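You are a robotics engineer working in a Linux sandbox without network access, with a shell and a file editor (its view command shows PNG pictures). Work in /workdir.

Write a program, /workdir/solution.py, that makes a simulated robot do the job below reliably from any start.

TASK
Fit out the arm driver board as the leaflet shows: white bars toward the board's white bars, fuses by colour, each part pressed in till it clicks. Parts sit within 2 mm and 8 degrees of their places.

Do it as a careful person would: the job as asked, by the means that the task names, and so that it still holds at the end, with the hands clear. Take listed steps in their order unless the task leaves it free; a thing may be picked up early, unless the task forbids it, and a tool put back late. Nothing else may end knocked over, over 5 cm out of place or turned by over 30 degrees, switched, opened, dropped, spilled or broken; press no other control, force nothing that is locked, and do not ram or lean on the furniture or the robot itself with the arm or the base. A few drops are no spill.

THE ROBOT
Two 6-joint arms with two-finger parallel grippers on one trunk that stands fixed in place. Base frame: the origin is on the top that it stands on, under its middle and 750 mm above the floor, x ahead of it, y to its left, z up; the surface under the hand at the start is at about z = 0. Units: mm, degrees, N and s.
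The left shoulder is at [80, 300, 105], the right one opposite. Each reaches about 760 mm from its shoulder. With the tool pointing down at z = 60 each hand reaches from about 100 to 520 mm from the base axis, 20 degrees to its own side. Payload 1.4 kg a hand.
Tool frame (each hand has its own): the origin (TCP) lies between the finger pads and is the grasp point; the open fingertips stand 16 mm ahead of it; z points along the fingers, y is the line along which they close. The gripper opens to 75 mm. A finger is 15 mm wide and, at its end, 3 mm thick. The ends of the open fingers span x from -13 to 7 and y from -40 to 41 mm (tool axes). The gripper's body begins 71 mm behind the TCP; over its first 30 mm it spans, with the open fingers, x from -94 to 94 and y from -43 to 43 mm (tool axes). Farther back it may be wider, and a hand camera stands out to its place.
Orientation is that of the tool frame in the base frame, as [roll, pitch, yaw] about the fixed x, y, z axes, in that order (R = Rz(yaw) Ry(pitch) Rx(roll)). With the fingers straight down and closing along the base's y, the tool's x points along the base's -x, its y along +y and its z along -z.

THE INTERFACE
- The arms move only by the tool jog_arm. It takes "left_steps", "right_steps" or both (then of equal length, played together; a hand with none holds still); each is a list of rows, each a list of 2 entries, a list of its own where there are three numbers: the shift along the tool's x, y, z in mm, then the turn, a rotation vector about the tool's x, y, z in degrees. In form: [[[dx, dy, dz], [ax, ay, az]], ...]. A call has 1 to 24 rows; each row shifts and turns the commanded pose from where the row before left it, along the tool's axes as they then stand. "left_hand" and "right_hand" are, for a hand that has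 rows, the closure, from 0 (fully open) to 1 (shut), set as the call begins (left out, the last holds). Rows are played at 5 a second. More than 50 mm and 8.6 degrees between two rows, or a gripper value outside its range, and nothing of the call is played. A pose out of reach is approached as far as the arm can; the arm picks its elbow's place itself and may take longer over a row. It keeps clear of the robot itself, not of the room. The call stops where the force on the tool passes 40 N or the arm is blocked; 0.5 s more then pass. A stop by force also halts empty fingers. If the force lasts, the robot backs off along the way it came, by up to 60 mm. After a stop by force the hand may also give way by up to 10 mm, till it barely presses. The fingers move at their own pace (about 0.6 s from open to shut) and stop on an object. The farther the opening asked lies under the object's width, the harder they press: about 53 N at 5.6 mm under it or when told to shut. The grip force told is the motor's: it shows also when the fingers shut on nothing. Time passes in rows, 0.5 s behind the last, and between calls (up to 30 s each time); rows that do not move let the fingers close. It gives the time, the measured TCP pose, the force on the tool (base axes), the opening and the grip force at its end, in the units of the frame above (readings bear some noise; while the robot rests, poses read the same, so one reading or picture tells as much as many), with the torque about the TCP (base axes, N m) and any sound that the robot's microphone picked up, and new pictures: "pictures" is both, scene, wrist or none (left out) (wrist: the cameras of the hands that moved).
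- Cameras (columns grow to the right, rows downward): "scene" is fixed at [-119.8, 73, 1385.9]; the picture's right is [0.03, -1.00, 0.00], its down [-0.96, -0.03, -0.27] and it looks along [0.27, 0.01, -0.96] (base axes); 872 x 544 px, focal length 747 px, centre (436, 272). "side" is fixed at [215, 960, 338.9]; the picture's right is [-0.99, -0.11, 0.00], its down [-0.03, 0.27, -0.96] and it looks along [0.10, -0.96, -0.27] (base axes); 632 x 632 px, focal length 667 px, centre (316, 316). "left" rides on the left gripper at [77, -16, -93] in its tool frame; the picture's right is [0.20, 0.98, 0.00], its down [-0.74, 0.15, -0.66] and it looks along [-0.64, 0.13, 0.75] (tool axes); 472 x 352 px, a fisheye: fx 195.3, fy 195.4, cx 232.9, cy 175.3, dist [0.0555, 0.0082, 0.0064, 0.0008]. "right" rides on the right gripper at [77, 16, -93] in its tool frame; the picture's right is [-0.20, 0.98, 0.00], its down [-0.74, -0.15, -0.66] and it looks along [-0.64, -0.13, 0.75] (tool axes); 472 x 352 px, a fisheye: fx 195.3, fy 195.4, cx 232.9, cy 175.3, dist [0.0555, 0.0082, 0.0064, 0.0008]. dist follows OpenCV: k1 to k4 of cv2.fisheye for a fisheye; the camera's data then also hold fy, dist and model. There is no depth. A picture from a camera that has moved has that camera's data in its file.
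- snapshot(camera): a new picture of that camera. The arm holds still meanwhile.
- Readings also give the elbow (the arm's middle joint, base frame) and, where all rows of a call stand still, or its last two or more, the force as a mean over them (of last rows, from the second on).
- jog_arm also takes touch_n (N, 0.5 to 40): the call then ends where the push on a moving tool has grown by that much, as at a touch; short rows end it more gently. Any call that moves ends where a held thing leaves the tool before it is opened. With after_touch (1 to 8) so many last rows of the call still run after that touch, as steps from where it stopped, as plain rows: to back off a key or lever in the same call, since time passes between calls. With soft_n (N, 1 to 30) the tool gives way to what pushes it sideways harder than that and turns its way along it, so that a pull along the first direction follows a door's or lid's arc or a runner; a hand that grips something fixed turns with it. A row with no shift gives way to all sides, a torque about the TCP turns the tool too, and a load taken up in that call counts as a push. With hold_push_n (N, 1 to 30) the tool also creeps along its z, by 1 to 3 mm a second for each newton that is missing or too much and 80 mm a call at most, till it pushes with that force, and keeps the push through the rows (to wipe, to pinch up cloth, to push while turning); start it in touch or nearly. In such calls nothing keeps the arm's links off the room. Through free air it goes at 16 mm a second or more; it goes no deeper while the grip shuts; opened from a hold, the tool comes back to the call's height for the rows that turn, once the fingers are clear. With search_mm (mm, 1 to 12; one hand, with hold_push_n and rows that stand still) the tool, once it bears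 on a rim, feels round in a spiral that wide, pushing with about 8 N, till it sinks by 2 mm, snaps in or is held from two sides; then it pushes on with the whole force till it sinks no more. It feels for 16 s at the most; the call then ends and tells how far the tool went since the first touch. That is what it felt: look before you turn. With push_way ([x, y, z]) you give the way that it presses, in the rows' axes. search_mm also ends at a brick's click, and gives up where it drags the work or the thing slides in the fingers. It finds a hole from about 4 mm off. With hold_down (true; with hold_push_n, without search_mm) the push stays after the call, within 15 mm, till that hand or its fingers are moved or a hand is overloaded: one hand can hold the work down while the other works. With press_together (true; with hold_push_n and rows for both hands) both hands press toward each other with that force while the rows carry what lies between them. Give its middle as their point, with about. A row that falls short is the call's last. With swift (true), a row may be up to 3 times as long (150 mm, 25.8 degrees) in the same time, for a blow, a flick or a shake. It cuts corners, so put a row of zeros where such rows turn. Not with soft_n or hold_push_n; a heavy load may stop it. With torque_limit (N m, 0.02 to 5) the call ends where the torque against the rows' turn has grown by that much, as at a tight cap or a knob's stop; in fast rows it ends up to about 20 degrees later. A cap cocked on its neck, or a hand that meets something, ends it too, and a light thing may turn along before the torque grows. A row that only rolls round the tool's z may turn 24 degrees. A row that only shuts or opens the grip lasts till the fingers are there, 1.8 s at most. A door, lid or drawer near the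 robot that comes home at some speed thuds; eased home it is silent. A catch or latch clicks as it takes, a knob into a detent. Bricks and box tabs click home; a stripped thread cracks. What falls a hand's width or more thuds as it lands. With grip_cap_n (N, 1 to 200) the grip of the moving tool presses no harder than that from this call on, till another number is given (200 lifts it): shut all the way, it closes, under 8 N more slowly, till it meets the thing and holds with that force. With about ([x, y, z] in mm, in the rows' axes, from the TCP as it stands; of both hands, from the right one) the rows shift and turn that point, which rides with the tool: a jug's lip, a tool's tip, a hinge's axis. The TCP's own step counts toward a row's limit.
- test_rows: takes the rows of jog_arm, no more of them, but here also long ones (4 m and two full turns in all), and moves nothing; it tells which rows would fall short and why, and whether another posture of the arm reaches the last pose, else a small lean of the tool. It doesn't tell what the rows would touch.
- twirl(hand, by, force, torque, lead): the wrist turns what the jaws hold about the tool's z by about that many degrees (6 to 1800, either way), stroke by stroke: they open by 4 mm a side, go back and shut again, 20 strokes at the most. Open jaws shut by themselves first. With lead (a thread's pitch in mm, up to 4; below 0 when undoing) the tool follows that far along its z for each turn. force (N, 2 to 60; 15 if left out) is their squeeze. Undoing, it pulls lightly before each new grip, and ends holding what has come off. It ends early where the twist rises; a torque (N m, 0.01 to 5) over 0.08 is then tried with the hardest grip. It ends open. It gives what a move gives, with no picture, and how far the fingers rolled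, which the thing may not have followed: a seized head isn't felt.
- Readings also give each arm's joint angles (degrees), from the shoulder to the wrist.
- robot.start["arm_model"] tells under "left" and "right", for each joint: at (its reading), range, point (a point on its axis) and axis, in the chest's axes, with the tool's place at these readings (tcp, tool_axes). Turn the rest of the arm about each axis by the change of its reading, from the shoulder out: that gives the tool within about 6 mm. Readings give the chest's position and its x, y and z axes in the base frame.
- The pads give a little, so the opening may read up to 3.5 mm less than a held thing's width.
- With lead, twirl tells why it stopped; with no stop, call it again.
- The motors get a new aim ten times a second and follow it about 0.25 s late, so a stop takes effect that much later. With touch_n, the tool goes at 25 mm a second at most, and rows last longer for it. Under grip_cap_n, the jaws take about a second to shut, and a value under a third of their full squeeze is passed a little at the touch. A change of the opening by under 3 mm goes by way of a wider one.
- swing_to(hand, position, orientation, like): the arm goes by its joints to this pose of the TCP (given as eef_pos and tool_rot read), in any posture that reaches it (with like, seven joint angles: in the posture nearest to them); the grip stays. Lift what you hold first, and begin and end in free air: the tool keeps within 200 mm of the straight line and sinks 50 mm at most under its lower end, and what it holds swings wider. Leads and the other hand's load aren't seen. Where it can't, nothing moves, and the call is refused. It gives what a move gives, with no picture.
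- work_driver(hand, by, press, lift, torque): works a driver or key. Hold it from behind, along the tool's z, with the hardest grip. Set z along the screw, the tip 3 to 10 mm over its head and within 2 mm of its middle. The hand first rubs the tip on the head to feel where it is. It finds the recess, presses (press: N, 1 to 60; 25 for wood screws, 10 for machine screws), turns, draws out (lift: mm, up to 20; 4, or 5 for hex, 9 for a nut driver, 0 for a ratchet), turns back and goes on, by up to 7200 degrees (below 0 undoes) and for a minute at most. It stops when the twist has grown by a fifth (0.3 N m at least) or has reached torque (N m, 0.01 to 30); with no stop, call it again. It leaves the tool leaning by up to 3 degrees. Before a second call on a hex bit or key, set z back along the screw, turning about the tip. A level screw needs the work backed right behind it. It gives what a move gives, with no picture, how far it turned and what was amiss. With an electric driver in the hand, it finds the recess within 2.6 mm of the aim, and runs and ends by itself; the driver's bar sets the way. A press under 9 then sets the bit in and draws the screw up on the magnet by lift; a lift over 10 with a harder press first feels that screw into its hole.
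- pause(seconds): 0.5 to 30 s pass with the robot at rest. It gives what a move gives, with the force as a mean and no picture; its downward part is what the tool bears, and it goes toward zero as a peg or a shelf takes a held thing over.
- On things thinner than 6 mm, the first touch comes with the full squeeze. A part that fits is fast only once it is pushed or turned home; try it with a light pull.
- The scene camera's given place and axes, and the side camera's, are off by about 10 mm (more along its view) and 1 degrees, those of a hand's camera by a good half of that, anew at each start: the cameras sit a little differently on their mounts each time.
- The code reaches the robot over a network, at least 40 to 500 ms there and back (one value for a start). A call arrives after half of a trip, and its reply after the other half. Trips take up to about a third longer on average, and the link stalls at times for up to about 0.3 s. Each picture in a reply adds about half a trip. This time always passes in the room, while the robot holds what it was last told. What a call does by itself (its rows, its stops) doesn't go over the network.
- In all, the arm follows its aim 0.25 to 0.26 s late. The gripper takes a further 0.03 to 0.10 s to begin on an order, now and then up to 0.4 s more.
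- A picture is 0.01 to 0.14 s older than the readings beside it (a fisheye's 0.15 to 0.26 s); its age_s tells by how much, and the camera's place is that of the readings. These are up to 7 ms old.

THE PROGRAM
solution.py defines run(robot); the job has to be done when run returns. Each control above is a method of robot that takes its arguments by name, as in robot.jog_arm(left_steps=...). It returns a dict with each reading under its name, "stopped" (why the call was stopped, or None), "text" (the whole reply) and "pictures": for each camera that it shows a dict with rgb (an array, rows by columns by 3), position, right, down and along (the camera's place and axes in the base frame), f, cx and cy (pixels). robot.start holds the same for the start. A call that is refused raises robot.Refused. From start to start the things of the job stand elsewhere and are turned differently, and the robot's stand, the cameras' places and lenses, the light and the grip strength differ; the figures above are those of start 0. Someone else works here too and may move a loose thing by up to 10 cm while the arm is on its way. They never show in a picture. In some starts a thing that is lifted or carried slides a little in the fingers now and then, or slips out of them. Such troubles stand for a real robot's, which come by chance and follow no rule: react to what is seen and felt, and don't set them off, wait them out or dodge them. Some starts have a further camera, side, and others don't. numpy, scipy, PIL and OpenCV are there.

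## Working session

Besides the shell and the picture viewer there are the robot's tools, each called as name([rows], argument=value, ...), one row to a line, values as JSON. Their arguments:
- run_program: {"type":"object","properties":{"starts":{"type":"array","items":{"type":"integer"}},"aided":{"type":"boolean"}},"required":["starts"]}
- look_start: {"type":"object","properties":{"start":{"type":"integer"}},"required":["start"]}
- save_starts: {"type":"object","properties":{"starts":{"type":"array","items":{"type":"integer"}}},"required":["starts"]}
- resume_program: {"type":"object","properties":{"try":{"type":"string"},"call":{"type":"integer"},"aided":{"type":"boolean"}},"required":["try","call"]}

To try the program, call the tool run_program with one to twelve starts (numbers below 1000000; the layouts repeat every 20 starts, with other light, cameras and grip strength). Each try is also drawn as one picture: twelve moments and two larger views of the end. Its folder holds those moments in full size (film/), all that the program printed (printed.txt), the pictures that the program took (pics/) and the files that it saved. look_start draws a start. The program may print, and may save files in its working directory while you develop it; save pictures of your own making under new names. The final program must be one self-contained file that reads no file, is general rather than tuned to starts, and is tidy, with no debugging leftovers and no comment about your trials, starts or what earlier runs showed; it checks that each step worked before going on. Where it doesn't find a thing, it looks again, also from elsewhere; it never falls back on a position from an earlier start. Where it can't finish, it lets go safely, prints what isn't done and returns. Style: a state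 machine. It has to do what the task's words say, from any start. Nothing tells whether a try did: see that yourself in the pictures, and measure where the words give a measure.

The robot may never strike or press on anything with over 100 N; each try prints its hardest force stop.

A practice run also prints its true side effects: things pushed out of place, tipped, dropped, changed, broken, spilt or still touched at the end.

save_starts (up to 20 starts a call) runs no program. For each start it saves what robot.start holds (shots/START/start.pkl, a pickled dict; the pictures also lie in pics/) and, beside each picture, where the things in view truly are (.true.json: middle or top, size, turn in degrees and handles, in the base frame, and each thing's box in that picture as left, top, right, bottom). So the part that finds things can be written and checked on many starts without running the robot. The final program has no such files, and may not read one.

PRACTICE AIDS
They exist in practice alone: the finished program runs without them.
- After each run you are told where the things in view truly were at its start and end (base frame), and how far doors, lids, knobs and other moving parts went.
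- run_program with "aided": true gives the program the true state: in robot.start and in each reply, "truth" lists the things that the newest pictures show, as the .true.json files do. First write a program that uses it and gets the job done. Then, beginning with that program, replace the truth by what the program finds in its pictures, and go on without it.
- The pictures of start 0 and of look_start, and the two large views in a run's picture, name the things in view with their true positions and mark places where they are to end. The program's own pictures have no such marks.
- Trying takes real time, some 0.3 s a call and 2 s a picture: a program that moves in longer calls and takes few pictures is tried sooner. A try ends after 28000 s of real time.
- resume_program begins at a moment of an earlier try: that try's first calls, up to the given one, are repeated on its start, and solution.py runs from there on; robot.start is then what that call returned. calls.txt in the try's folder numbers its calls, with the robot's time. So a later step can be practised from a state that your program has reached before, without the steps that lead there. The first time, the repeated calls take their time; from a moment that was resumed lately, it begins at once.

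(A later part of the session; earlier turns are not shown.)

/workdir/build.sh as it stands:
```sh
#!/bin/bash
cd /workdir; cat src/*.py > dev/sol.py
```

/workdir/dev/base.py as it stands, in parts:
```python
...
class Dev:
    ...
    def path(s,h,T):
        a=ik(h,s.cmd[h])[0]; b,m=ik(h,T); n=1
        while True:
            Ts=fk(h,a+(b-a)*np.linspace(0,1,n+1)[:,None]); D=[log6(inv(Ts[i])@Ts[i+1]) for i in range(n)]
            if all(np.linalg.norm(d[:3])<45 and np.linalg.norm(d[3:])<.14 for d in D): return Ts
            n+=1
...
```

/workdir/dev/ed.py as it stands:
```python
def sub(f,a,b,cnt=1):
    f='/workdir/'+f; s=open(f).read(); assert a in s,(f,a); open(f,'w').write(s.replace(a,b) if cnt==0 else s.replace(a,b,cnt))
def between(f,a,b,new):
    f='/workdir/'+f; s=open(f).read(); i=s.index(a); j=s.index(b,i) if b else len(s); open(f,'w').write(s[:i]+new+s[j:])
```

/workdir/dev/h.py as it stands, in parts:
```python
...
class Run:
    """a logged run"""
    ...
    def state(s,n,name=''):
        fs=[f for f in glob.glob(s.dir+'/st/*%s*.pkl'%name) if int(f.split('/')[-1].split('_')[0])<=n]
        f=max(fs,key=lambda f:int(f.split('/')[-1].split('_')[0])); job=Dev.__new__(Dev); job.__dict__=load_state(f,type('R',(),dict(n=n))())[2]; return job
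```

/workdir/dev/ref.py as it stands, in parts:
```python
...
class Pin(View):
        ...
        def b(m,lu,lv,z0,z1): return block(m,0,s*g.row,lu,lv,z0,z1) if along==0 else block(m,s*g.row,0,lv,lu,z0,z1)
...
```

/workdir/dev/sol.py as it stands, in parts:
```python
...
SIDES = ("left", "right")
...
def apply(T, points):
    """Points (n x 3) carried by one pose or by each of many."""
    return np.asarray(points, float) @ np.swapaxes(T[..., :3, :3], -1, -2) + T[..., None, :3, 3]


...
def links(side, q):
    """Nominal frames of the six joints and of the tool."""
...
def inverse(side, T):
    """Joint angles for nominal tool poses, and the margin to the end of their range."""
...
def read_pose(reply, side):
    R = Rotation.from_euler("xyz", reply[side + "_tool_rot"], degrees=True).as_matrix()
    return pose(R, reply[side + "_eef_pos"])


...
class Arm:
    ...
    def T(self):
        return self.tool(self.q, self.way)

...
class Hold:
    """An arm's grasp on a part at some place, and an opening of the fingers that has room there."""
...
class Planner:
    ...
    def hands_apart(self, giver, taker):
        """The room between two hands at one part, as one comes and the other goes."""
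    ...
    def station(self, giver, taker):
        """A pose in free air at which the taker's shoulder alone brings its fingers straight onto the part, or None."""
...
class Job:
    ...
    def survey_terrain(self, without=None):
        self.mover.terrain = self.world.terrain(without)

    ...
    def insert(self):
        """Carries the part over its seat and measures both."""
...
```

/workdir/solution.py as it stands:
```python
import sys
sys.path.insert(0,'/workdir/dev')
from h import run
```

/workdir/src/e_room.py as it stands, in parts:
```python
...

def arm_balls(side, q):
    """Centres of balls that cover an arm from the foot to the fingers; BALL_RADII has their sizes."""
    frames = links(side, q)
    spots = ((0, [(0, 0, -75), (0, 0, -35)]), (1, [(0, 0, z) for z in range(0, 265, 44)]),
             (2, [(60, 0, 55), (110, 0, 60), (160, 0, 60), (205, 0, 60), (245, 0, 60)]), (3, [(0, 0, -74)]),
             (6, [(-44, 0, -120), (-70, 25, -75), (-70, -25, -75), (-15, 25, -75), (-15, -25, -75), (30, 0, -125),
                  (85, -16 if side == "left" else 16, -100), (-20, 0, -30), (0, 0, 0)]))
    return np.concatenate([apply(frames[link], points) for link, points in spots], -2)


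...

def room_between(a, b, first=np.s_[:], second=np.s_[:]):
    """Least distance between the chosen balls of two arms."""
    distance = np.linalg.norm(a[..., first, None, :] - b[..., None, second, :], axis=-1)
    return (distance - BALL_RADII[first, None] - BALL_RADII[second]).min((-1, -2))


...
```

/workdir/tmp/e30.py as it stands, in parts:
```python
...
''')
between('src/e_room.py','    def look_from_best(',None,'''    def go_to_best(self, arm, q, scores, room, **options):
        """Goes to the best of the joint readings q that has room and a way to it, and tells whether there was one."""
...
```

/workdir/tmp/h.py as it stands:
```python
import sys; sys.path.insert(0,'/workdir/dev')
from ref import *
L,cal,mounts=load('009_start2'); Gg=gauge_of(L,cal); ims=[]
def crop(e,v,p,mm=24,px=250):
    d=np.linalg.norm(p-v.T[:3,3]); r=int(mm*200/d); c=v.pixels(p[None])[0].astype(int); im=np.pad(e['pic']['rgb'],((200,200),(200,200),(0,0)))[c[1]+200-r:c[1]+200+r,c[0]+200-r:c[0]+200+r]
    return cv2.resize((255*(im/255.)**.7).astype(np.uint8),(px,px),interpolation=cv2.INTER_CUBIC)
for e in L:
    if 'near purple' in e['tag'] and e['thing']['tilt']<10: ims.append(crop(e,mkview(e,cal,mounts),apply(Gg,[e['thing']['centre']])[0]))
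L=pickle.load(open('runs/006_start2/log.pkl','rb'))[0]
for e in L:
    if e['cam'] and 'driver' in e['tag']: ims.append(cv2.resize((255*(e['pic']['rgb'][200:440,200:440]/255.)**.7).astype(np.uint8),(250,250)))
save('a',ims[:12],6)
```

```bash
cd /workdir; export OMP_NUM_THREADS=1; cat > tmp/a5.py <<'EOF'
import sys,re; sys.path.insert(0,'dev')
from h import *
R=Run('021_start12'); job=R.state(393,'decide'); job.survey_terrain(); k=job.kind; P_=job.planner; L,Rr=job.arms
takers=[g for g in k.grasps if g.width<5 and abs(g.T[2,2])>0.8 and g.T[1,1]>0]
givers=[g for g in k.grasps if 18<g.width<18.5 and g.T[1,2]<-0.8]
print('takers',[(g.T[:3,3].round(),g.T[:3,2].round(1)) for g in takers])
for g in givers:
    rooms=[P_.hands_apart(Hold(Rr,g,0,0),Hold(L,t,0,0)) for t in takers]; b=int(np.argmax(rooms))
    st=P_.station(Hold(Rr,g,0,0),Hold(L,takers[b],0,0))
    print('p',g.T[:3,3].round(),'z',g.T[:3,2].round(1),'x',g.T[:3,0].round(1),np.array(rooms).round(1),None if st is None else st[:3,3].round())
EOF
python3 tmp/a5.py | cut -c1-220
```

```text
takers [(array([-7.,  0., 23.]), array([ 0.5,  0. , -0.9])), (array([-7.,  0., 25.]), array([ 0.5,  0. , -0.9])), (array([-4.,  0., 25.]), array([ 0.3,  0. , -1. ])), (array([-4.,  0., 27.]), array([ 0.3,  0. , -1. ])), 
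p [ 0. 13.  2.] z [ 0.  -0.9  0.5] x [ 0.  -0.5 -0.9] [ 0.2  0.8  1.3  1.5  0.7  1.3 -0.5  0.3 -2.  -1.6] None
p [ 0. 13. 16.] z [ 0.  -0.9 -0.5] x [ 0.  -0.5  0.9] [-17.4 -17.3 -17.4 -17.3 -17.2 -17.1  -1.9  -2.   -2.8  -2.5] [211. -52.  85.]
p [ 0. 14.  5.] z [ 0.  -1.   0.3] x [ 0.  -0.3 -1. ] [-0.8 -0.5  0.2  1.4 -0.9 -0.3 -1.6 -1.7 -2.  -1.8] [203.  -5. 168.]
p [ 0. 14. 13.] z [ 0.  -1.  -0.3] x [ 0.  -0.3  1. ] [-0.8 -0.2  0.4  0.9 -0.9  0.  -2.2 -1.8 -2.5 -2.5] [236.  54. 142.]
p [ 0. 14.  9.] z [ 0. -1.  0.] x [ 0.  0. -1.] [-3.2 -2.8 -1.3 -0.7 -2.  -1.5 -2.7 -2.5 -3.2 -3.1] [271. -17. 141.]
p [ 0. 14.  9.] z [ 0. -1.  0.] x [0. 0. 1.] [ 0.3  0.9  1.4  1.6  0.6  1.4 -1.2 -0.5 -2.  -1.6] [242.  -9. 222.]
p [ 0. 14. 12.] z [ 0.  -1.  -0.3] x [ 0.   0.3 -1. ] [-11.9 -10.6 -11.8 -11.1  -8.9  -8.3 -11.9 -11.5  -6.3  -6. ] None
p [ 0. 14.  6.] z [ 0.  -1.   0.3] x [0.  0.3 1. ] [ 0.5  1.1  1.5  1.6  0.8  1.7 -1.1 -0.2 -1.6 -1.6] None
p [ 0. 13. 15.] z [ 0.  -0.9 -0.5] x [ 0.   0.5 -0.9] [-35.7 -35.4 -35.2 -33.4 -35.7 -34.1 -27.5 -29.4 -13.8 -14.6] None
p [ 0. 13.  3.] z [ 0.  -0.9  0.5] x [0.  0.5 0.9] [ 0.9  1.3  1.6  2.2  1.4  2.3 -0.4  0.5 -1.  -1.3] None
p [ 0. 13.  0.] z [ 0.  -0.9  0.5] x [ 0.  -0.5 -0.9] [ 0.9  1.2  1.5  2.2  1.4  2.2  0.   0.9 -0.5 -0.9] None
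p [ 0. 13. 15.] z [ 0.  -0.9 -0.5] x [ 0.  -0.5  0.9] [-17.3 -17.3 -17.3 -17.3 -17.2 -17.6  -1.7  -1.6  -2.5  -2.5] [250.  73.  98.]
p [ 0. 14.  4.] z [ 0.  -1.   0.3] x [ 0.  -0.3 -1. ] [-0.8  0.6  1.1  1.5 -0.4  1.  -1.5 -1.3 -2.1 -1.6] [229.  85. 212.]
p [ 0. 14. 11.] z [ 0.  -1.  -0.3] x [ 0.  -0.3  1. ] [-0.1  0.3  0.7  1.3 -0.2  1.  -1.8 -1.1 -2.4 -2.2] [212.  35. 160.]
p [ 0. 14.  7.] z [ 0. -1.  0.] x [ 0.  0. -1.] [-3.  -2.3 -0.9 -0.  -1.6 -1.2 -2.4 -2.4 -3.2 -2.8] [214.  21. 188.]
p [ 0. 14.  8.] z [ 0. -1.  0.] x [0. 0. 1.] [ 1.   1.2  1.5  2.2  1.5  2.2 -0.1  0.8 -1.4 -1.1] [246.   6. 127.]
p [ 0. 14. 11.] z [ 0.  -1.  -0.3] x [ 0.   0.3 -1. ] [-11.3  -9.2 -11.3 -10.   -8.3  -8.2 -11.8 -10.   -6.   -5.7] None
p [ 0. 14.  4.] z [ 0.  -1.   0.3] x [0.  0.3 1. ] [ 1.2  1.3  1.6  2.4  1.7  2.2  0.   1.1 -1.5 -0.9] [259.  24. 239.]
p [ 0. 13. 14.] z [ 0.  -0.9 -0.5] x [ 0.   0.5 -0.9] [-35.6 -34.  -34.  -31.9 -34.6 -32.5 -28.9 -29.7 -14.6 -15.4] None
p [ 0. 13.  1.] z [ 0.  -0.9  0.5] x [0.  0.5 0.9] [ 1.6  1.8  1.7  2.5  1.7  2.2  0.8  1.8 -0.3 -0.1] None
p [ 0. 13.  6.] z [ 0.  -0.9  0.5] x [ 0.  -0.5 -0.9] [-1.7 -1.2  0.2  0.8 -0.3 -0.9 -1.7 -1.6 -2.  -1.8] [234.  79. 198.]
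p [ 0. 13. 20.] z [ 0.  -0.9 -0.5] x [ 0.  -0.5  0.9] [-17.5 -17.5 -17.4 -17.5 -17.4 -17.3  -2.9  -2.8  -3.2  -3.1] [283. -47.  69.]
p [ 0. 14.  9.] z [ 0.  -1.   0.3] x [ 0.  -0.3 -1. ] [-1.7 -1.5 -0.8  0.1 -1.8 -1.6 -2.  -1.9 -2.3 -2.1] [209.  32. 213.]
p [ 0. 14. 17.] z [ 0.  -1.  -0.3] x [ 0.  -0.3  1. ] [-2.3 -2.2 -0.8 -0.1 -2.3 -2.1 -2.4 -2.8 -2.5 -2.5] [201.   6. 202.]
p [ 0. 14. 13.] z [ 0. -1.  0.] x [ 0.  0. -1.] [-3.4 -3.3 -2.5 -1.7 -2.8 -2.4 -3.4 -3.1 -3.4 -3.4] [203. -23. 142.]
p [ 0. 14. 13.] z [ 0. -1.  0.] x [0. 0. 1.] [-1.7 -1.1  0.2  0.9 -1.5 -1.1 -2.2 -1.7 -2.9 -2.7] [227.  11. 138.]
p [ 0. 14. 16.] z [ 0.  -1.  -0.3] x [ 0.   0.3 -1. ] [-12.  -12.  -12.  -11.9 -12.  -11.  -12.  -12.   -7.2  -6.6] None
p [ 0. 14. 10.] z [ 0.  -1.   0.3] x [0.  0.3 1. ] [-1.5 -0.9  0.4  1.  -1.5 -1.  -1.6 -1.6 -2.  -2.1] [263.  35. 215.]
p [ 0. 13. 19.] z [ 0.  -0.9 -0.5] x [ 0.   0.5 -0.9] [-35.9 -35.8 -35.7 -35.6 -35.9 -35.8 -23.8 -25.7 -12.1 -12.5] None
p [ 0. 13.  7.] z [ 0.  -0.9  0.5] x [0.  0.5 0.9] [-1.1 -0.5  0.6  1.2 -0.4 -0.2 -2.1 -1.5 -2.3 -2.1] None
```

```bash
cd /workdir; export OMP_NUM_THREADS=1; PYTHONPATH=dev python3 - <<'EOF'
from ed import *
between('src/e_room.py','def arm_balls','def room_between','''def arm_balls(side, q, gap):
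    """Centres of balls that cover an arm from the foot to the fingers; BALL_RADII has their sizes."""
    frames, y = links(side, q), gap / 2
    pairs = (-70, 25, -82), (-15, 25, -82), (-70, y + 10, -58), (-18, y + 10, -55), (-22, y + 5, -24), (-3, y + 1, 0)
    hand = [(-44, 0, -120), (30, 0, -125), (84, -16 if side == "left" else 16, -106)]
    hand += [(x, sign * across, z) for x, across, z in pairs for sign in (-1, 1)]
    spots = ((0, [(0, 0, -75), (0, 0, -35)]), (1, [(0, 0, z) for z in range(0, 265, 44)]),
             (2, [(x, 0, 60) for x in (50, 110, 160, 205, 245)]), (3, [(0, 0, -74), (62, 0, -74)]), (6, hand))
    return np.concatenate([apply(frames[link], points) for link, points in spots], -2)


BALL_RADII = np.r_[42, 42, 46, [36] * 5, 54, 52, 36, 34, 36, 46, 44, 44, 40, 22, 30, np.repeat([34, 34, 27, 27, 23, 17], 2)]
SHOULDER_BALLS, WRIST_BALLS, ARM_BALLS, HAND_BALLS = np.s_[:8], np.s_[10:17], np.s_[:19], np.s_[16:]


''')
sub('src/e_room.py','''    distance = np.linalg.norm(a[..., first, None, :] - b[..., None, second, :], axis=-1)
    return (distance - BALL_RADII[first, None] - BALL_RADII[second]).min((-1, -2))
''','''    a, b = a[..., first, :], b[..., second, :]
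    squares = (a ** 2).sum(-1)[..., None] + (b ** 2).sum(-1)[..., None, :] - 2 * a @ np.swapaxes(b, -1, -2)
    return (np.sqrt(abs(squares)) - BALL_RADII[first, None] - BALL_RADII[second]).min((-1, -2))
''')
EOF
./build.sh; cat > tmp/a1.py <<'EOF'
import sys; sys.path.insert(0,'dev')
from h import *
for s in sys.argv[1:]:
    R=Run(s); ok=[]
    for n,name,k,r in R.trace:
        q={x:inverse(x,read_pose(r,x))[0] for x in SIDES}; b={x:arm_balls(x,q[x],r[x+'_finger_gap']) for x in SIDES}
        d=np.linalg.norm(b['left'][:,None]-b['right'],axis=-1)-BALL_RADII[:,None]-BALL_RADII
        i,j=np.unravel_index(d.argmin(),d.shape); own=min(room_between(b[x],b[x],SHOULDER_BALLS,HAND_BALLS) for x in SIDES)
        if 'out of reach' in r['text'] or r.get('stopped'): print(s,n,[x[0] for x in k if 'steps' in x],'room %.0f'%d.min(),i,j,'own %.0f'%own,'F%.0f'%max(np.linalg.norm(r[x+'_force']) for x in SIDES))
        else: ok.append((d.min(),own,room_between(b['left'],b['right'],ARM_BALLS),room_between(b['right'],b['left'],ARM_BALLS)))
    ok=np.array(ok); print('  fine: own',np.unique(ok[:,1].round())[:6],'arm balls',np.unique(ok[:,2:].min(1).round())[:12])
EOF
python3 tmp/a1.py 021_start{1,4,6,8,12}
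```

```text
021_start1 95 ['l'] room 10 20 26 own 137 F18
021_start1 101 ['l'] room -12 15 24 own 140 F6
  fine: own [47. 73. 79. 80. 82. 84.] arm balls [-10.  11.  12.  14.  18.  19.  20.  23.  24.  25.  26.  27.]
021_start4 70 ['l'] room 6 15 5 own 139 F3
021_start4 78 ['l'] room 11 24 10 own 140 F3
021_start4 147 ['r'] room -4 25 15 own 138 F5
021_start4 156 ['r'] room -3 23 15 own 153 F7
021_start4 161 ['l'] room -13 23 15 own 149 F7
  fine: own [14. 21. 26. 28. 36. 38.] arm balls [-13.  -8.  -6.  -5.  -4.  -3.  -2.   0.   1.   5.   6.   7.]
021_start6 85 ['r'] room 7 21 29 own 122 F7
021_start6 89 ['r'] room 7 13 15 own 73 F6
021_start6 99 ['l'] room -7 15 26 own 108 F7
021_start6 104 ['r'] room 12 9 15 own 122 F5
  fine: own [ 3.  5.  6.  8.  9. 11.] arm balls [-7. -6. -1.  0.  1.  2.  3.  5.  6.  7.  8. 10.]
021_start8 103 ['l'] room -6 23 28 own 125 F2
021_start8 545 ['r'] room -15 21 15 own 117 F7
021_start8 550 ['l'] room -20 19 15 own 110 F8
  fine: own [18. 19. 27. 29. 30. 34.] arm balls [-20. -14.  -9.  -5.  -4.  -3.  -2.  -1.  -0.   1.   2.   3.]
021_start12 388 ['r'] room 420 8 15 own -5 F3
021_start12 504 ['r'] room 10 9 15 own 106 F7
  fine: own [-7. -6.  5.  8.  9. 10.] arm balls [-9. -7. -5. -4. -3. -2. -1. -0.  1.  2.  3.  4.]
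```

```bash
cd /workdir && wc -l src/*.py && cat build.sh use.sh && cat src/a_geometry.py src/d_arm.py
```

```text
   160 src/a_geometry.py
   335 src/b_vision.py
   166 src/c_models.py
   370 src/d_arm.py
   205 src/e_room.py
   222 src/f_find.py
    96 src/g_parts.py
   192 src/h_world.py
   231 src/i_plan.py
   515 src/j_job.py
  2492 total
#!/bin/bash
cd /workdir; cat src/*.py > dev/sol.py
#!/bin/bash
printf "import sys\nsys.path.insert(0,'/workdir/dev')\nfrom $1 import run\n" > /workdir/solution.py
"""Fits out the arm driver board with its thirteen parts, in the leaflet's order.

Everything is seen with the hand cameras, by matching rendered models to the
pictures.  Units are mm and radians; poses are 4 x 4 matrices.
"""
import copy
import itertools
from collections import Counter
from dataclasses import dataclass
from functools import cached_property

import cv2
import numpy as np
from scipy.spatial import ConvexHull
from scipy.spatial.transform import Rotation

DEG = np.pi / 180
SIDES = ("left", "right")


# ------------------------------------------------------------------ geometry

def rot(axis, angle):
    """Rotation matrices about a coordinate axis."""
    angle = np.asarray(angle, float)
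    i, j = (axis + 1) % 3, (axis + 2) % 3
    R = np.zeros(angle.shape + (3, 3))
    R[..., axis, axis] = 1
    R[..., i, i] = R[..., j, j] = np.cos(angle)
    R[..., j, i] = np.sin(angle)
    R[..., i, j] = -R[..., j, i]
    return R


def pose(R=np.eye(3), p=(0, 0, 0)):
    R, p = np.asarray(R, float), np.asarray(p, float)
    T = np.zeros(np.broadcast_shapes(R.shape[:-2], p.shape[:-1]) + (4, 4))
    T[..., :3, :3], T[..., :3, 3], T[..., 3, 3] = R, p, 1
    return T


def shift(x=0.0, y=0.0, z=0.0):
    return pose(p=(x, y, z))


def flat_pose(x, y, yaw, z=0.0):
    return pose(rot(2, yaw), np.stack(np.broadcast_arrays(x, y, z), -1))


def yaw_of(T):
    return np.arctan2(T[..., 1, 0], T[..., 0, 0])


def inv(T):
    R = np.swapaxes(T[..., :3, :3], -1, -2)
    return pose(R, -(R @ T[..., :3, 3:])[..., 0])


def apply(T, points):
    """Points (n x 3) carried by one pose or by each of many."""
    return np.asarray(points, float) @ np.swapaxes(T[..., :3, :3], -1, -2) + T[..., None, :3, 3]


def exp6(v):
    """Pose from a shift and a rotation vector."""
    v = np.asarray(v, float)
    R = Rotation.from_rotvec(v[..., 3:].reshape(-1, 3)).as_matrix()
    return pose(R.reshape(v.shape[:-1] + (3, 3)), v[..., :3])


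def log6(T):
    turn = Rotation.from_matrix(T[..., :3, :3].reshape(-1, 3, 3)).as_rotvec()
    return np.concatenate([T[..., :3, 3], turn.reshape(T.shape[:-2] + (3,))], -1)


def gap_between(A, B):
    """Distance and angle between two poses."""
    v = log6(inv(A) @ B)
    return np.linalg.norm(v[..., :3], axis=-1), np.linalg.norm(v[..., 3:], axis=-1)


def blend(A, B, shares):
    """Poses on the straight way from A to B."""
    return A @ exp6(np.multiply.outer(shares, log6(inv(A) @ B)))


def spread(mm, degrees):
    """Standard deviations of a pose."""
    return np.r_[np.broadcast_to(mm, 3), np.broadcast_to(degrees, 3) * DEG]


def carried_spread(T, mm, degrees):
    """The covariance, in a pose's own axes, of errors along and about the axes that the pose is given in."""
    back = T[:3, :3].T
    change = np.block([[back, back @ np.cross(T[:3, 3], np.eye(3))], [np.zeros((3, 3)), back]])
    return change @ np.diag(spread(mm, degrees) ** 2) @ change.T


# ---------------------------------------------------------------- kinematics

ARM_FOOT = {"left": (60, 300, 0), "right": (60, -300, 0)}
JOINT_AXES = (2, 1, 1, 1, 0, 2)
JOINT_STEPS = ((0, 0, 105), (20, 0, 0), (0, 0, 264), (245, 0, 60), (0, 0, -74), (0, 0, 0))
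JOINT_RANGE = DEG * np.array([(-148, 148), (-88, 118), (-88, 85), (-178, -2), (-88, 88), (-118, 118)])
LINK_MASSES = ((1, 1.2, (0, 0, 132)), (2, 1.0, (120, 0, 55)), (3, 0.46, (50, 0, -55)),
               (4, 0.35, (0, 0, -5)), (5, 0.65, (-5, 0, -85)))
DOWN = np.diag([-1.0, 1.0, -1.0])
SHOULDER = np.eye(6)[1]
WRIST_IN_TOOL = np.array([-44, 0, -166.3])


def links(side, q):
    """Nominal frames of the six joints and of the tool."""
    q = np.asarray(q, float)
    frames = [pose(p=ARM_FOOT[side])]
    for j in range(6):
        frames.append(frames[-1] @ pose(rot(JOINT_AXES[j], q[..., j]), JOINT_STEPS[j]))
    return frames[1:] + [frames[-1] @ pose(DOWN, WRIST_IN_TOOL)]


def forward(side, q):
    return links(side, q)[-1]


def inverse(side, T):
    """Joint angles for nominal tool poses, and the margin to the end of their range."""
    R = T[..., :3, :3]
    wrist = T[..., :3, 3] + R @ WRIST_IN_TOOL - ARM_FOOT[side]
    q1 = np.arctan2(wrist[..., 1], wrist[..., 0])
    M = rot(2, -q1) @ R @ DOWN
    pitch = np.arctan2(M[..., 0, 2], M[..., 2, 2])
    q5 = -np.arcsin(np.clip(M[..., 1, 2], -1, 1))
    q6 = np.arctan2(M[..., 1, 0], M[..., 1, 1])
    out = np.hypot(wrist[..., 0], wrist[..., 1]) - 20 + 74 * np.sin(pitch)
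    up = wrist[..., 2] - 105 + 74 * np.cos(pitch)
    span, upper, fore = np.hypot(out, up), 264, np.hypot(245, 60)
    bend = np.arccos(np.clip((span ** 2 + upper ** 2 - fore ** 2) / (2 * span * upper), -1, 1))
    q2 = np.arctan2(out, up) - bend
    q23 = np.arctan2(60, 245) - np.arctan2(up - upper * np.cos(q2), out - upper * np.sin(q2))
    q = np.stack([q1, q2, q23 - q2, pitch - q23, q5, q6], -1)
    margin = np.minimum(q - JOINT_RANGE[:, 0], JOINT_RANGE[:, 1] - q).min(-1)
    return q, np.minimum(margin, (upper + fore - span) / 200)


def gravity_load(q):
    """Rough torque of the arm's own weight on each joint, in N m."""
    frames = links("left", q)
    load = np.zeros(np.shape(q))
    for link, mass, centre in LINK_MASSES:
        point = apply(frames[link], [centre])[..., 0, :]
        for j in range(link + 1):
            lever, axis = point - frames[j][..., :3, 3], frames[j][..., :3, JOINT_AXES[j]]
            load[..., j] += mass * 0.00981 * (lever[..., 0] * axis[..., 1] - lever[..., 1] * axis[..., 0])
    return load


def tool_pose(p, yaw=0.0, pitch=0.0, roll=0.0):
    """Tool at p; with all angles at zero it points down, the camera toward the robot."""
    return pose(rot(2, yaw) @ rot(1, pitch) @ rot(0, roll) @ DOWN, p)


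# --------------------------------------------------------------- calibration

@dataclass
class Sight:
    """A landmark's pose in a hand camera, with the weight of each direction."""
    side: str
    q: np.ndarray
    way: np.ndarray
    name: str
    place: int
    seen: np.ndarray
    whiten: np.ndarray


class Calibration:
    """Where the hand cameras truly are, learnt from the sight of things that lie flat on the table.

    An arm's errors are its foot's pose, joint offsets, the camera's mount, play and sag under load.
    """

    SIGMA = np.r_[spread((12, 12, 8), (1.2, 1.2, 2)), DEG * np.array([1, 1.5, 2, 3, 2, 3]), spread(6, 0.6),
                  np.full(6, 0.06 * DEG), DEG * np.array([0.01, 0.06, 0.06, 0.3, 0.3, 0.01])]
    WOBBLE, ROAM, SURPRISE = spread(0.55, 0.18), np.array([300, 300, 1.0]), 55

    def __init__(self, mounts):
        self.mounts = mounts
        self.errors = {side: np.zeros(30) for side in SIDES}
        self.places, self.sights = np.zeros((0, 3)), []

    @staticmethod
    def joint_errors(errors, way, load):
        play = DEG * np.array([0.12, 0.03, 0, 0.11, 0.14, 0.24]) + errors[..., 18:24]
        sag = DEG * np.array([0, 0.05, 0.05, 0.2, 0, 0]) + errors[..., 24:30]
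        lean = DEG * np.array([0, 0, 0, 0.14, 0.14, 0])
        return errors[..., 6:12] - play * way + sag * load + lean * np.tanh(load / 0.1)

    @staticmethod
    def foot(side, errors):
        return pose(p=ARM_FOOT[side]) @ exp6(errors[..., :6]) @ inv(pose(p=ARM_FOOT[side]))

    def camera(self, side, q, way=0.0, errors=None):
        """True pose of a camera at joint readings q, reached by moving each joint the given way."""
        errors = self.errors[side] if errors is None else errors
        flange = forward(side, q + self.joint_errors(errors, way, gravity_load(q)))
        return self.foot(side, errors) @ flange @ self.mounts[side] @ exp6(errors[..., 12:18])

    def readings(self, side, camera, way=0.0):
        """The inverse of camera(), with the margin to the end of the joints' range."""
        errors = self.errors[side]
        flange = inv(self.foot(side, errors)) @ camera @ inv(self.mounts[side] @ exp6(errors[12:18]))
        true, margin = inverse(side, flange)
        q = true - self.joint_errors(errors, way, gravity_load(true))
        return q, np.minimum(margin, inverse(side, forward(side, q))[1])

    def place(self, name):
        """Where a landmark was last seen."""
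        sights = [sight for sight in self.sights if sight.name == name]
        return flat_pose(*self.places[sights[-1].place]) if sights else None

    def add(self, view, name, match):
        """Notes that a view shows a landmark as matched."""
        covariance = 4 * np.linalg.inv(match.information + np.diag(spread(50, 20) ** -2)) + np.diag(self.WOBBLE ** 2)
        places = [sight.place for sight in self.sights if sight.name == name]
        if not places:
            places, self.places = [len(self.places)], np.vstack([self.places, (*match.T[:2, 3], yaw_of(match.T))])
        self.sights.append(Sight(view.side, view.q, view.way, name, places[-1], inv(view.T) @ match.T,
                                 np.linalg.cholesky(np.linalg.inv(covariance)).T))

    def linearise(self):
        """Misfits of all sights and their slopes by all unknowns, both in standard deviations."""
        rest, slopes = np.zeros((len(self.sights), 6)), np.zeros((len(self.sights), 6, 60 + self.places.size))
        nudges = np.vstack([np.zeros(33), np.diag(np.r_[self.SIGMA, self.ROAM]) * 1e-3])[:, None]
        for k, side in enumerate(SIDES):
            rows = [i for i, sight in enumerate(self.sights) if sight.side == side]
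            if rows:
                _, q, way, _, place, seen, whiten = map(np.array, zip(*(vars(self.sights[i]).values() for i in rows)))
                cameras = self.camera(side, q, way, self.errors[side] + nudges[..., :30])
                places = flat_pose(*np.moveaxis(self.places[place] + nudges[..., 30:], -1, 0))
                misfits = np.einsum("nij,knj->nik", whiten, log6(inv(places) @ cameras @ seen))
                for i, index, misfit in zip(rows, place, misfits):
                    columns = np.r_[30 * k + np.arange(30), 60 + 3 * index + np.arange(3)]
                    rest[i], slopes[i][:, columns] = misfit[:, 0], (misfit[:, 1:] - misfit[:, :1]) * 1e3
        return rest, slopes

    def adjust(self):
        """Least squares.  Returns the misfits that are left, their slopes, and the covariance of the unknowns."""
        for _ in range(6):
            rest, slopes = self.linearise()
            flat = slopes.reshape(rest.size, -1)
            covariance = np.linalg.inv(flat.T @ flat + np.eye(flat.shape[1]))
            prior = np.r_[self.errors["left"] / self.SIGMA, self.errors["right"] / self.SIGMA, np.zeros(self.places.size)]
            move = -covariance @ (flat.T @ rest.ravel() + prior)
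            for k, side in enumerate(SIDES):
                self.errors[side] = self.errors[side] + move[30 * k:30 * k + 30] * self.SIGMA
            self.places = self.places + move[60:].reshape(-1, 3) * self.ROAM
            if abs(slopes @ move).max() < 1:
                break
        return rest + slopes @ move, slopes, covariance

    def solve(self):
        """Adjusts errors and places to the sights.

        Where it explains much, a landmark is taken to have been moved between two sights, or a sight to be wrong.
        """
        while self.sights:
            rest, slopes, covariance = self.adjust()
            wrong = [r @ np.linalg.solve(1.001 * np.eye(6) - J @ covariance @ J.T, r) for r, J in zip(rest, slopes)]
            moved = np.zeros(len(self.sights))
            for index in range(len(self.places)):
                own, pull, cross = np.s_[60 + 3 * index:63 + 3 * index], np.zeros(3), np.zeros((3, len(covariance)))
                for i in [i for i, sight in enumerate(self.sights) if sight.place == index][:0:-1]:
                    pull, cross = pull + slopes[i][:, own].T @ rest[i], cross + slopes[i][:, own].T @ slopes[i]
                    moved[i] = pull @ np.linalg.solve(cross[:, own] + np.eye(3) - cross @ covariance @ cross.T, pull)
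            if max(moved.max(), max(wrong)) < self.SURPRISE:
                return
            if moved.max() > 0.85 * max(wrong):
                index = self.sights[moved.argmax()].place
                self.places = np.vstack([self.places, self.places[index]])
                for sight in self.sights[moved.argmax():]:
                    if sight.place == index:
                        sight.place = len(self.places) - 1
            else:
                del self.sights[np.argmax(wrong)]


class Lag:
    """How far each joint comes to rest short of its command, by load and direction; a Kalman filter."""

    NOISE = DEG * np.array([0.11, 0.16, 0.25, 0.2, 0.12, 0.14])

    def __init__(self):
        self.state = DEG * np.array([(0, 0, 0.35, 0, 0, 0), (0, 0, 0.1, 0.13, 0, 0), (-0.45, 0, 0.3, 0.12, 0, 0),
                                     (0.2, 0, 0.35, 0.4, 0, 0), (0, 0, 0.5, 0.6, 0, 0), (0, 0, 0.65, 0, 0, 0)])
        self.covariance = np.tile(np.diag((DEG * np.array([0.3, 0.08, 0.2, 0.06, 0.1, 0.1])) ** 2), (6, 1, 1))

    @staticmethod
    def features(q, way):
        load = gravity_load(q)
        return np.stack([np.ones_like(load), load, way, way * abs(load), way > 0, way < 0], -1)

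    def expect(self, q, way):
        return (self.features(q, way) * self.state).sum(-1)

    def learn(self, q, way, lag, slid, travel):
        """Takes in the lag of the joints that were sliding at the end of a free move."""
        keep = np.exp(-travel / (25 * DEG))
        fade = np.diag([1, 1, 1, 1, keep, keep])
        self.state = self.state @ fade
        self.covariance = fade @ self.covariance @ fade + (np.eye(6) - fade ** 2) * (0.12 * DEG) ** 2
        features = self.features(q, way)
        for j in np.flatnonzero(slid):
            spreads = self.covariance[j] @ features[j]
            gain = spreads / (features[j] @ spreads + self.NOISE[j] ** 2)
            self.state[j] += gain * np.clip(lag[j] - features[j] @ self.state[j], -DEG, DEG)
            self.covariance[j] -= np.outer(gain, spreads)


# -------------------------------------------------------------------- motion

class Stopped(Exception):
    """A move ended early, on a force or a block."""


def read_pose(reply, side):
    R = Rotation.from_euler("xyz", reply[side + "_tool_rot"], degrees=True).as_matrix()
    return pose(R, reply[side + "_eef_pos"])


def given_mount(reply, side):
    picture = reply["pictures"][side]
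    R = Rotation.from_matrix(np.array([picture["right"], picture["down"], picture["along"]]).T).as_matrix()
    return inv(read_pose(reply, side)) @ pose(R, picture["position"])


class Arm:
    """One arm with its hand.  All poses in and out are true ones, by the calibration."""

    OPEN = 75.0
    STIFFNESS = np.array([80, 80, 80, 10, 10, 10])  # of the joints, in N m for each radian

    def __init__(self, robot, side, calibration):
        self.robot, self.side, self.calibration = robot, side, calibration
        self.mount, self.measured = calibration.mounts[side], False
        self.lag, self.way, self.push, self.clicked = Lag(), np.zeros(6), np.zeros(6), False
        self.note(robot.start)
        self.command, self.load, self.stopped = self.q, np.zeros((0, 3)), False
        self.note_lens()

    def note_lens(self):
        """Marks which pixels show the table, well clear of the open fingers and of the picture's edge."""
        view = self.view()
        self.lens = view.hide(*view.fingers, 8)
        self.lens.valid = cv2.erode(self.lens.valid, np.ones((25, 25)), borderType=cv2.BORDER_CONSTANT, borderValue=0)

    def note(self, reply):
        self.reply, self.gap = reply, reply[self.side + "_finger_gap"]
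        self.q = inverse(self.side, read_pose(reply, self.side))[0]
        heard = str(reply.get("heard", ""))
        if "snap" in heard or "pop" in heard:
            self.clicked = heard.rfind("snap") > heard.rfind("pop")

    @property
    def T(self):
        return self.tool(self.q, self.way)

    def tool(self, q, way=0.0):
        return self.calibration.camera(self.side, q, way) @ inv(self.mount)

    def joints(self, T, way=0.0):
        return self.calibration.readings(self.side, T @ self.mount, way)

    def resync(self):
        """Gives the arm an absolute command, as the last one is unknown at the start and after a stop."""
        command = self.q + self.lag.expect(self.q, np.zeros(6))
        T = forward(self.side, command)
        self.note(self.robot.swing_to(hand=self.side, position=T[:3, 3].tolist(),
                                      orientation=Rotation.from_matrix(T[:3, :3]).as_euler("xyz", True).tolist()))
        self.command, self.push, self.stopped = command, np.zeros(6), False

    def send(self, commands, gap=None, pictures="none", **options):
        """Plays commanded joint angles as rows of jog_arm."""
        waypoints = [self.command]
        for command in np.clip(commands, JOINT_RANGE[:, 0] + 0.4 * DEG, JOINT_RANGE[:, 1] - 0.4 * DEG):
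            waypoints += list(self.arc(waypoints[-1], command, 48, 8.3))
        poses = forward(self.side, np.array(waypoints))
        rows = [[step[:3].tolist(), (step[3:] / DEG).tolist()] for step in log6(inv(poses[:-1]) @ poses[1:])]
        if gap is not None:
            options[self.side + "_hand"] = float(np.clip(1 - gap / self.OPEN, 0, 1))
        for first in range(0, len(rows), 24):
            self.note(self.robot.jog_arm(**{self.side + "_steps": rows[first:first + 24]}, **options,
                                         pictures=pictures if first + 24 >= len(rows) else "none"))
            if self.reply["stopped"] or "out of reach" in self.reply["text"]:
                self.command, self.push, self.stopped = self.q, np.zeros(6), True
                raise Stopped(self.reply["stopped"] or "out of reach")
        self.command = waypoints[-1]

    def follow(self, path, free=True, still=1, **options):
        """Moves through joint readings, leading each joint by its lag.  Returns a View if one is asked for."""
        start, turned, pushes = self.q, self.q.copy(), []
        for q in path:
            moving = abs(q - turned) > np.where(np.sign(q - turned) == self.push, 0, 0.06 * DEG)
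            self.push = np.where(moving, np.sign(q - turned), self.push)
            turned = np.where(moving, q, turned)
            pushes.append(self.push)
        commands = list(path + self.lag.expect(np.array(path), np.array(pushes)))
        self.send(commands + commands[-1:] * still, **options)
        trail = np.vstack([start, path[:-1]]) if len(path) > 1 else start[None]
        slid = ((self.q - trail) * self.push).max(0) > 0.25 * DEG
        self.way = np.where(slid, self.push, np.clip(self.way + (self.q - start) / (0.15 * DEG), -1, 1))
        if free:
            self.lag.learn(self.q, self.push, self.command - self.q, slid, abs(self.q - start).max())
        return self.view() if "pictures" in options else None

    def arc(self, start, end, mm=42, degrees=7):
        """Joint angles on the straight way from start to end, no more than a row apart."""
        count = 1
        while True:
            path = np.linspace(start, end, count + 1)
            poses = forward(self.side, path)
            distance, angle = gap_between(poses[:-1], poses[1:])
            excess = max(distance.max() / mm, angle.max() / (degrees * DEG))
            if excess <= 1:
                return path[1:]
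            count = int(count * excess) + 1

    def swing(self, T, **options):
        return self.follow(self.arc(self.q, self.joints(T)[0]), **options)

    def slide(self, T, step=15.0, **options):
        """Moves the tool along a straight line."""
        start = self.T
        distance, angle = gap_between(start, T)
        count = int(max(distance / step, angle / (6 * DEG))) + 1
        poses = blend(start, T, np.arange(1, count + 1) / count)
        way = np.sign(self.joints(T)[0] - self.joints(start)[0])
        return self.follow(self.joints(poses, way)[0], **options)

    def miss(self, T, point):
        """The turns of shoulder and wrist that would bring a point of the tool to its place and yaw at T."""
        now, joints = self.T, np.eye(6)[[1, 3, 4, 5]]

        def offset(other):
            return np.concatenate([apply(other, [point])[..., 0, :] - apply(now, [point])[0], log6(other @ inv(now))[..., 5:]], -1)

        return np.linalg.solve(offset(self.tool(self.q + 1e-3 * joints, self.way)).T * 1e3, offset(T)) @ joints

    def trim(self, T, point, mm):
        """Sets the wrist so that the shoulder alone will bring the point to its place.

        The joints stick and slip by chance, so each backs off and comes again till it rests near enough.
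        """
        for attempt in range(8):
            turns = self.miss(T, point)
            off = abs(turns) > (np.inf, np.inf, np.inf, mm / 240, mm / 170, 0.8 * DEG) * np.array(1 + 0.15 * attempt)
            dprint("      trim", (turns * (0, 0, 0, 240, 170, 57))[3:]) #DEV
            if not off.any():
                break
            goal, way = self.q + turns, np.where(turns < 0, -1, 1) * off
            back = np.minimum(goal * way - 0.6 * DEG, self.q * way) * way + self.lag.expect(goal, -way)
            commands = [back, back] + [goal + self.lag.expect(goal, way)] * 2
            self.send([np.where(off, command, self.command) for command in commands])
            self.way, self.push = np.where(off, way, self.way), np.where(off, way, self.push)
            self.lag.learn(self.q, way, self.command - self.q, off, 0)

    def lower(self, angle, **options):
        """Turns the shoulder alone, which takes the tool down along a line that is known exactly."""
        way = np.sign(angle)
        goal = self.command + SHOULDER * (self.q + angle + self.lag.expect(self.q, way * SHOULDER) - self.command)
        self.send([*np.linspace(self.command, goal, 3 + int(abs(angle) / DEG))[1:], goal], **options)
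        self.way[1] = self.push[1] = way
        return self.view() if "pictures" in options else None

    def press(self, point, force, **options):
        """Puts a force on what a point of the tool touches.

        Each joint is led by as much as it gives way under that force, so that the point does not skid.
        """
        levers = apply(self.tool(self.q + 1e-3 * np.eye(6), self.way), [point])[:, 0] - apply(self.T, [point])
        self.push = SHOULDER * np.any(force)
        goal = self.q + self.lag.expect(self.q, self.push) + levers @ force / self.STIFFNESS
        self.send([*np.linspace(self.command, goal, 9 if np.any(force) else 5)[1:], goal, goal], **options)
        return self.view() if "pictures" in options else None

    def lever(self, T):
        """How far the fingertips at T are from the shoulder's axis."""
        out = apply(T, [(0, 0, TIP)])[0] - ARM_FOOT[self.side]
        return np.hypot(np.hypot(out[0], out[1]) - 20, out[2] - 105)

    def halt_over(self, T, rise, **options):
        """Goes to where the shoulder alone has some mm left to bring the tool to T."""
        return self.slide(self.tool(self.joints(T)[0] - SHOULDER * rise / self.lever(T)), 12, **options)

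    def settle(self, T, point, mm, beyond=0.0, rise=5.0):
        """Brings a point of the tool to within some mm of its place at T, or on beyond it if nothing is in the way."""
        self.halt_over(T, rise)
        self.trim(T, point, mm)
        self.lower(self.miss(T, point)[1] + beyond / self.lever(T))

    def stay(self, rows=1, **options):
        self.send([self.command] * rows, **options)
        return self.view() if "pictures" in options else None

    def view(self):
        """The picture of the last reply, with the gripper's body masked out."""
        view = View(self.reply["pictures"][self.side], self.calibration.camera(self.side, self.q, self.way))
        view.side, view.q, view.way, view.gap = self.side, self.q, self.way, self.gap
        view.fingers, view.sure = (Model(finger_solids(self.gap)), self.T), self.measured
        return view.hide(palm_model(self.gap), self.T, 3)

    def find_fingers(self, views):
        """Measures the camera's mount from the open fingers, which alone stay sharp in the mean of many views."""
        mean = View(dict(self.reply["pictures"][self.side], rgb=255 * np.mean([v.image for v in views], 0)), self.mount)
        fingers = Model(finger_solids(views[0].gap))
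        mean.valid[int(mean.pixels(np.array([(6.0, y, -40.0) for y in (-55, 55)]))[:, 1].min()):] = 0
        patch = Patch(mean, fingers.points, 40, 2)
        light = patch.image.sum(-1)
        dark = np.clip(0.55 - light / np.percentile(light[patch.valid > 0.9], 60), -0.3, 0.3) * patch.valid

        def overlap(T):
            near, label = patch.near.copy(), patch.label.copy()
            patch.cast(fingers, T, near, label, 1)
            return dark.ravel()[patch.cell[label > 0]].sum()

        best = np.eye(4)
        for step in (8, 5, 3, 2, 1):
            best = max((best @ shift(*way) for way in itertools.product((-step, 0, step), repeat=3)), key=overlap)
        self.mount = inv(fit([mean], fingers, best, spread(4, 0.1), ((2, 5), (1, 10))).T) @ self.mount
        self.measured = True
```

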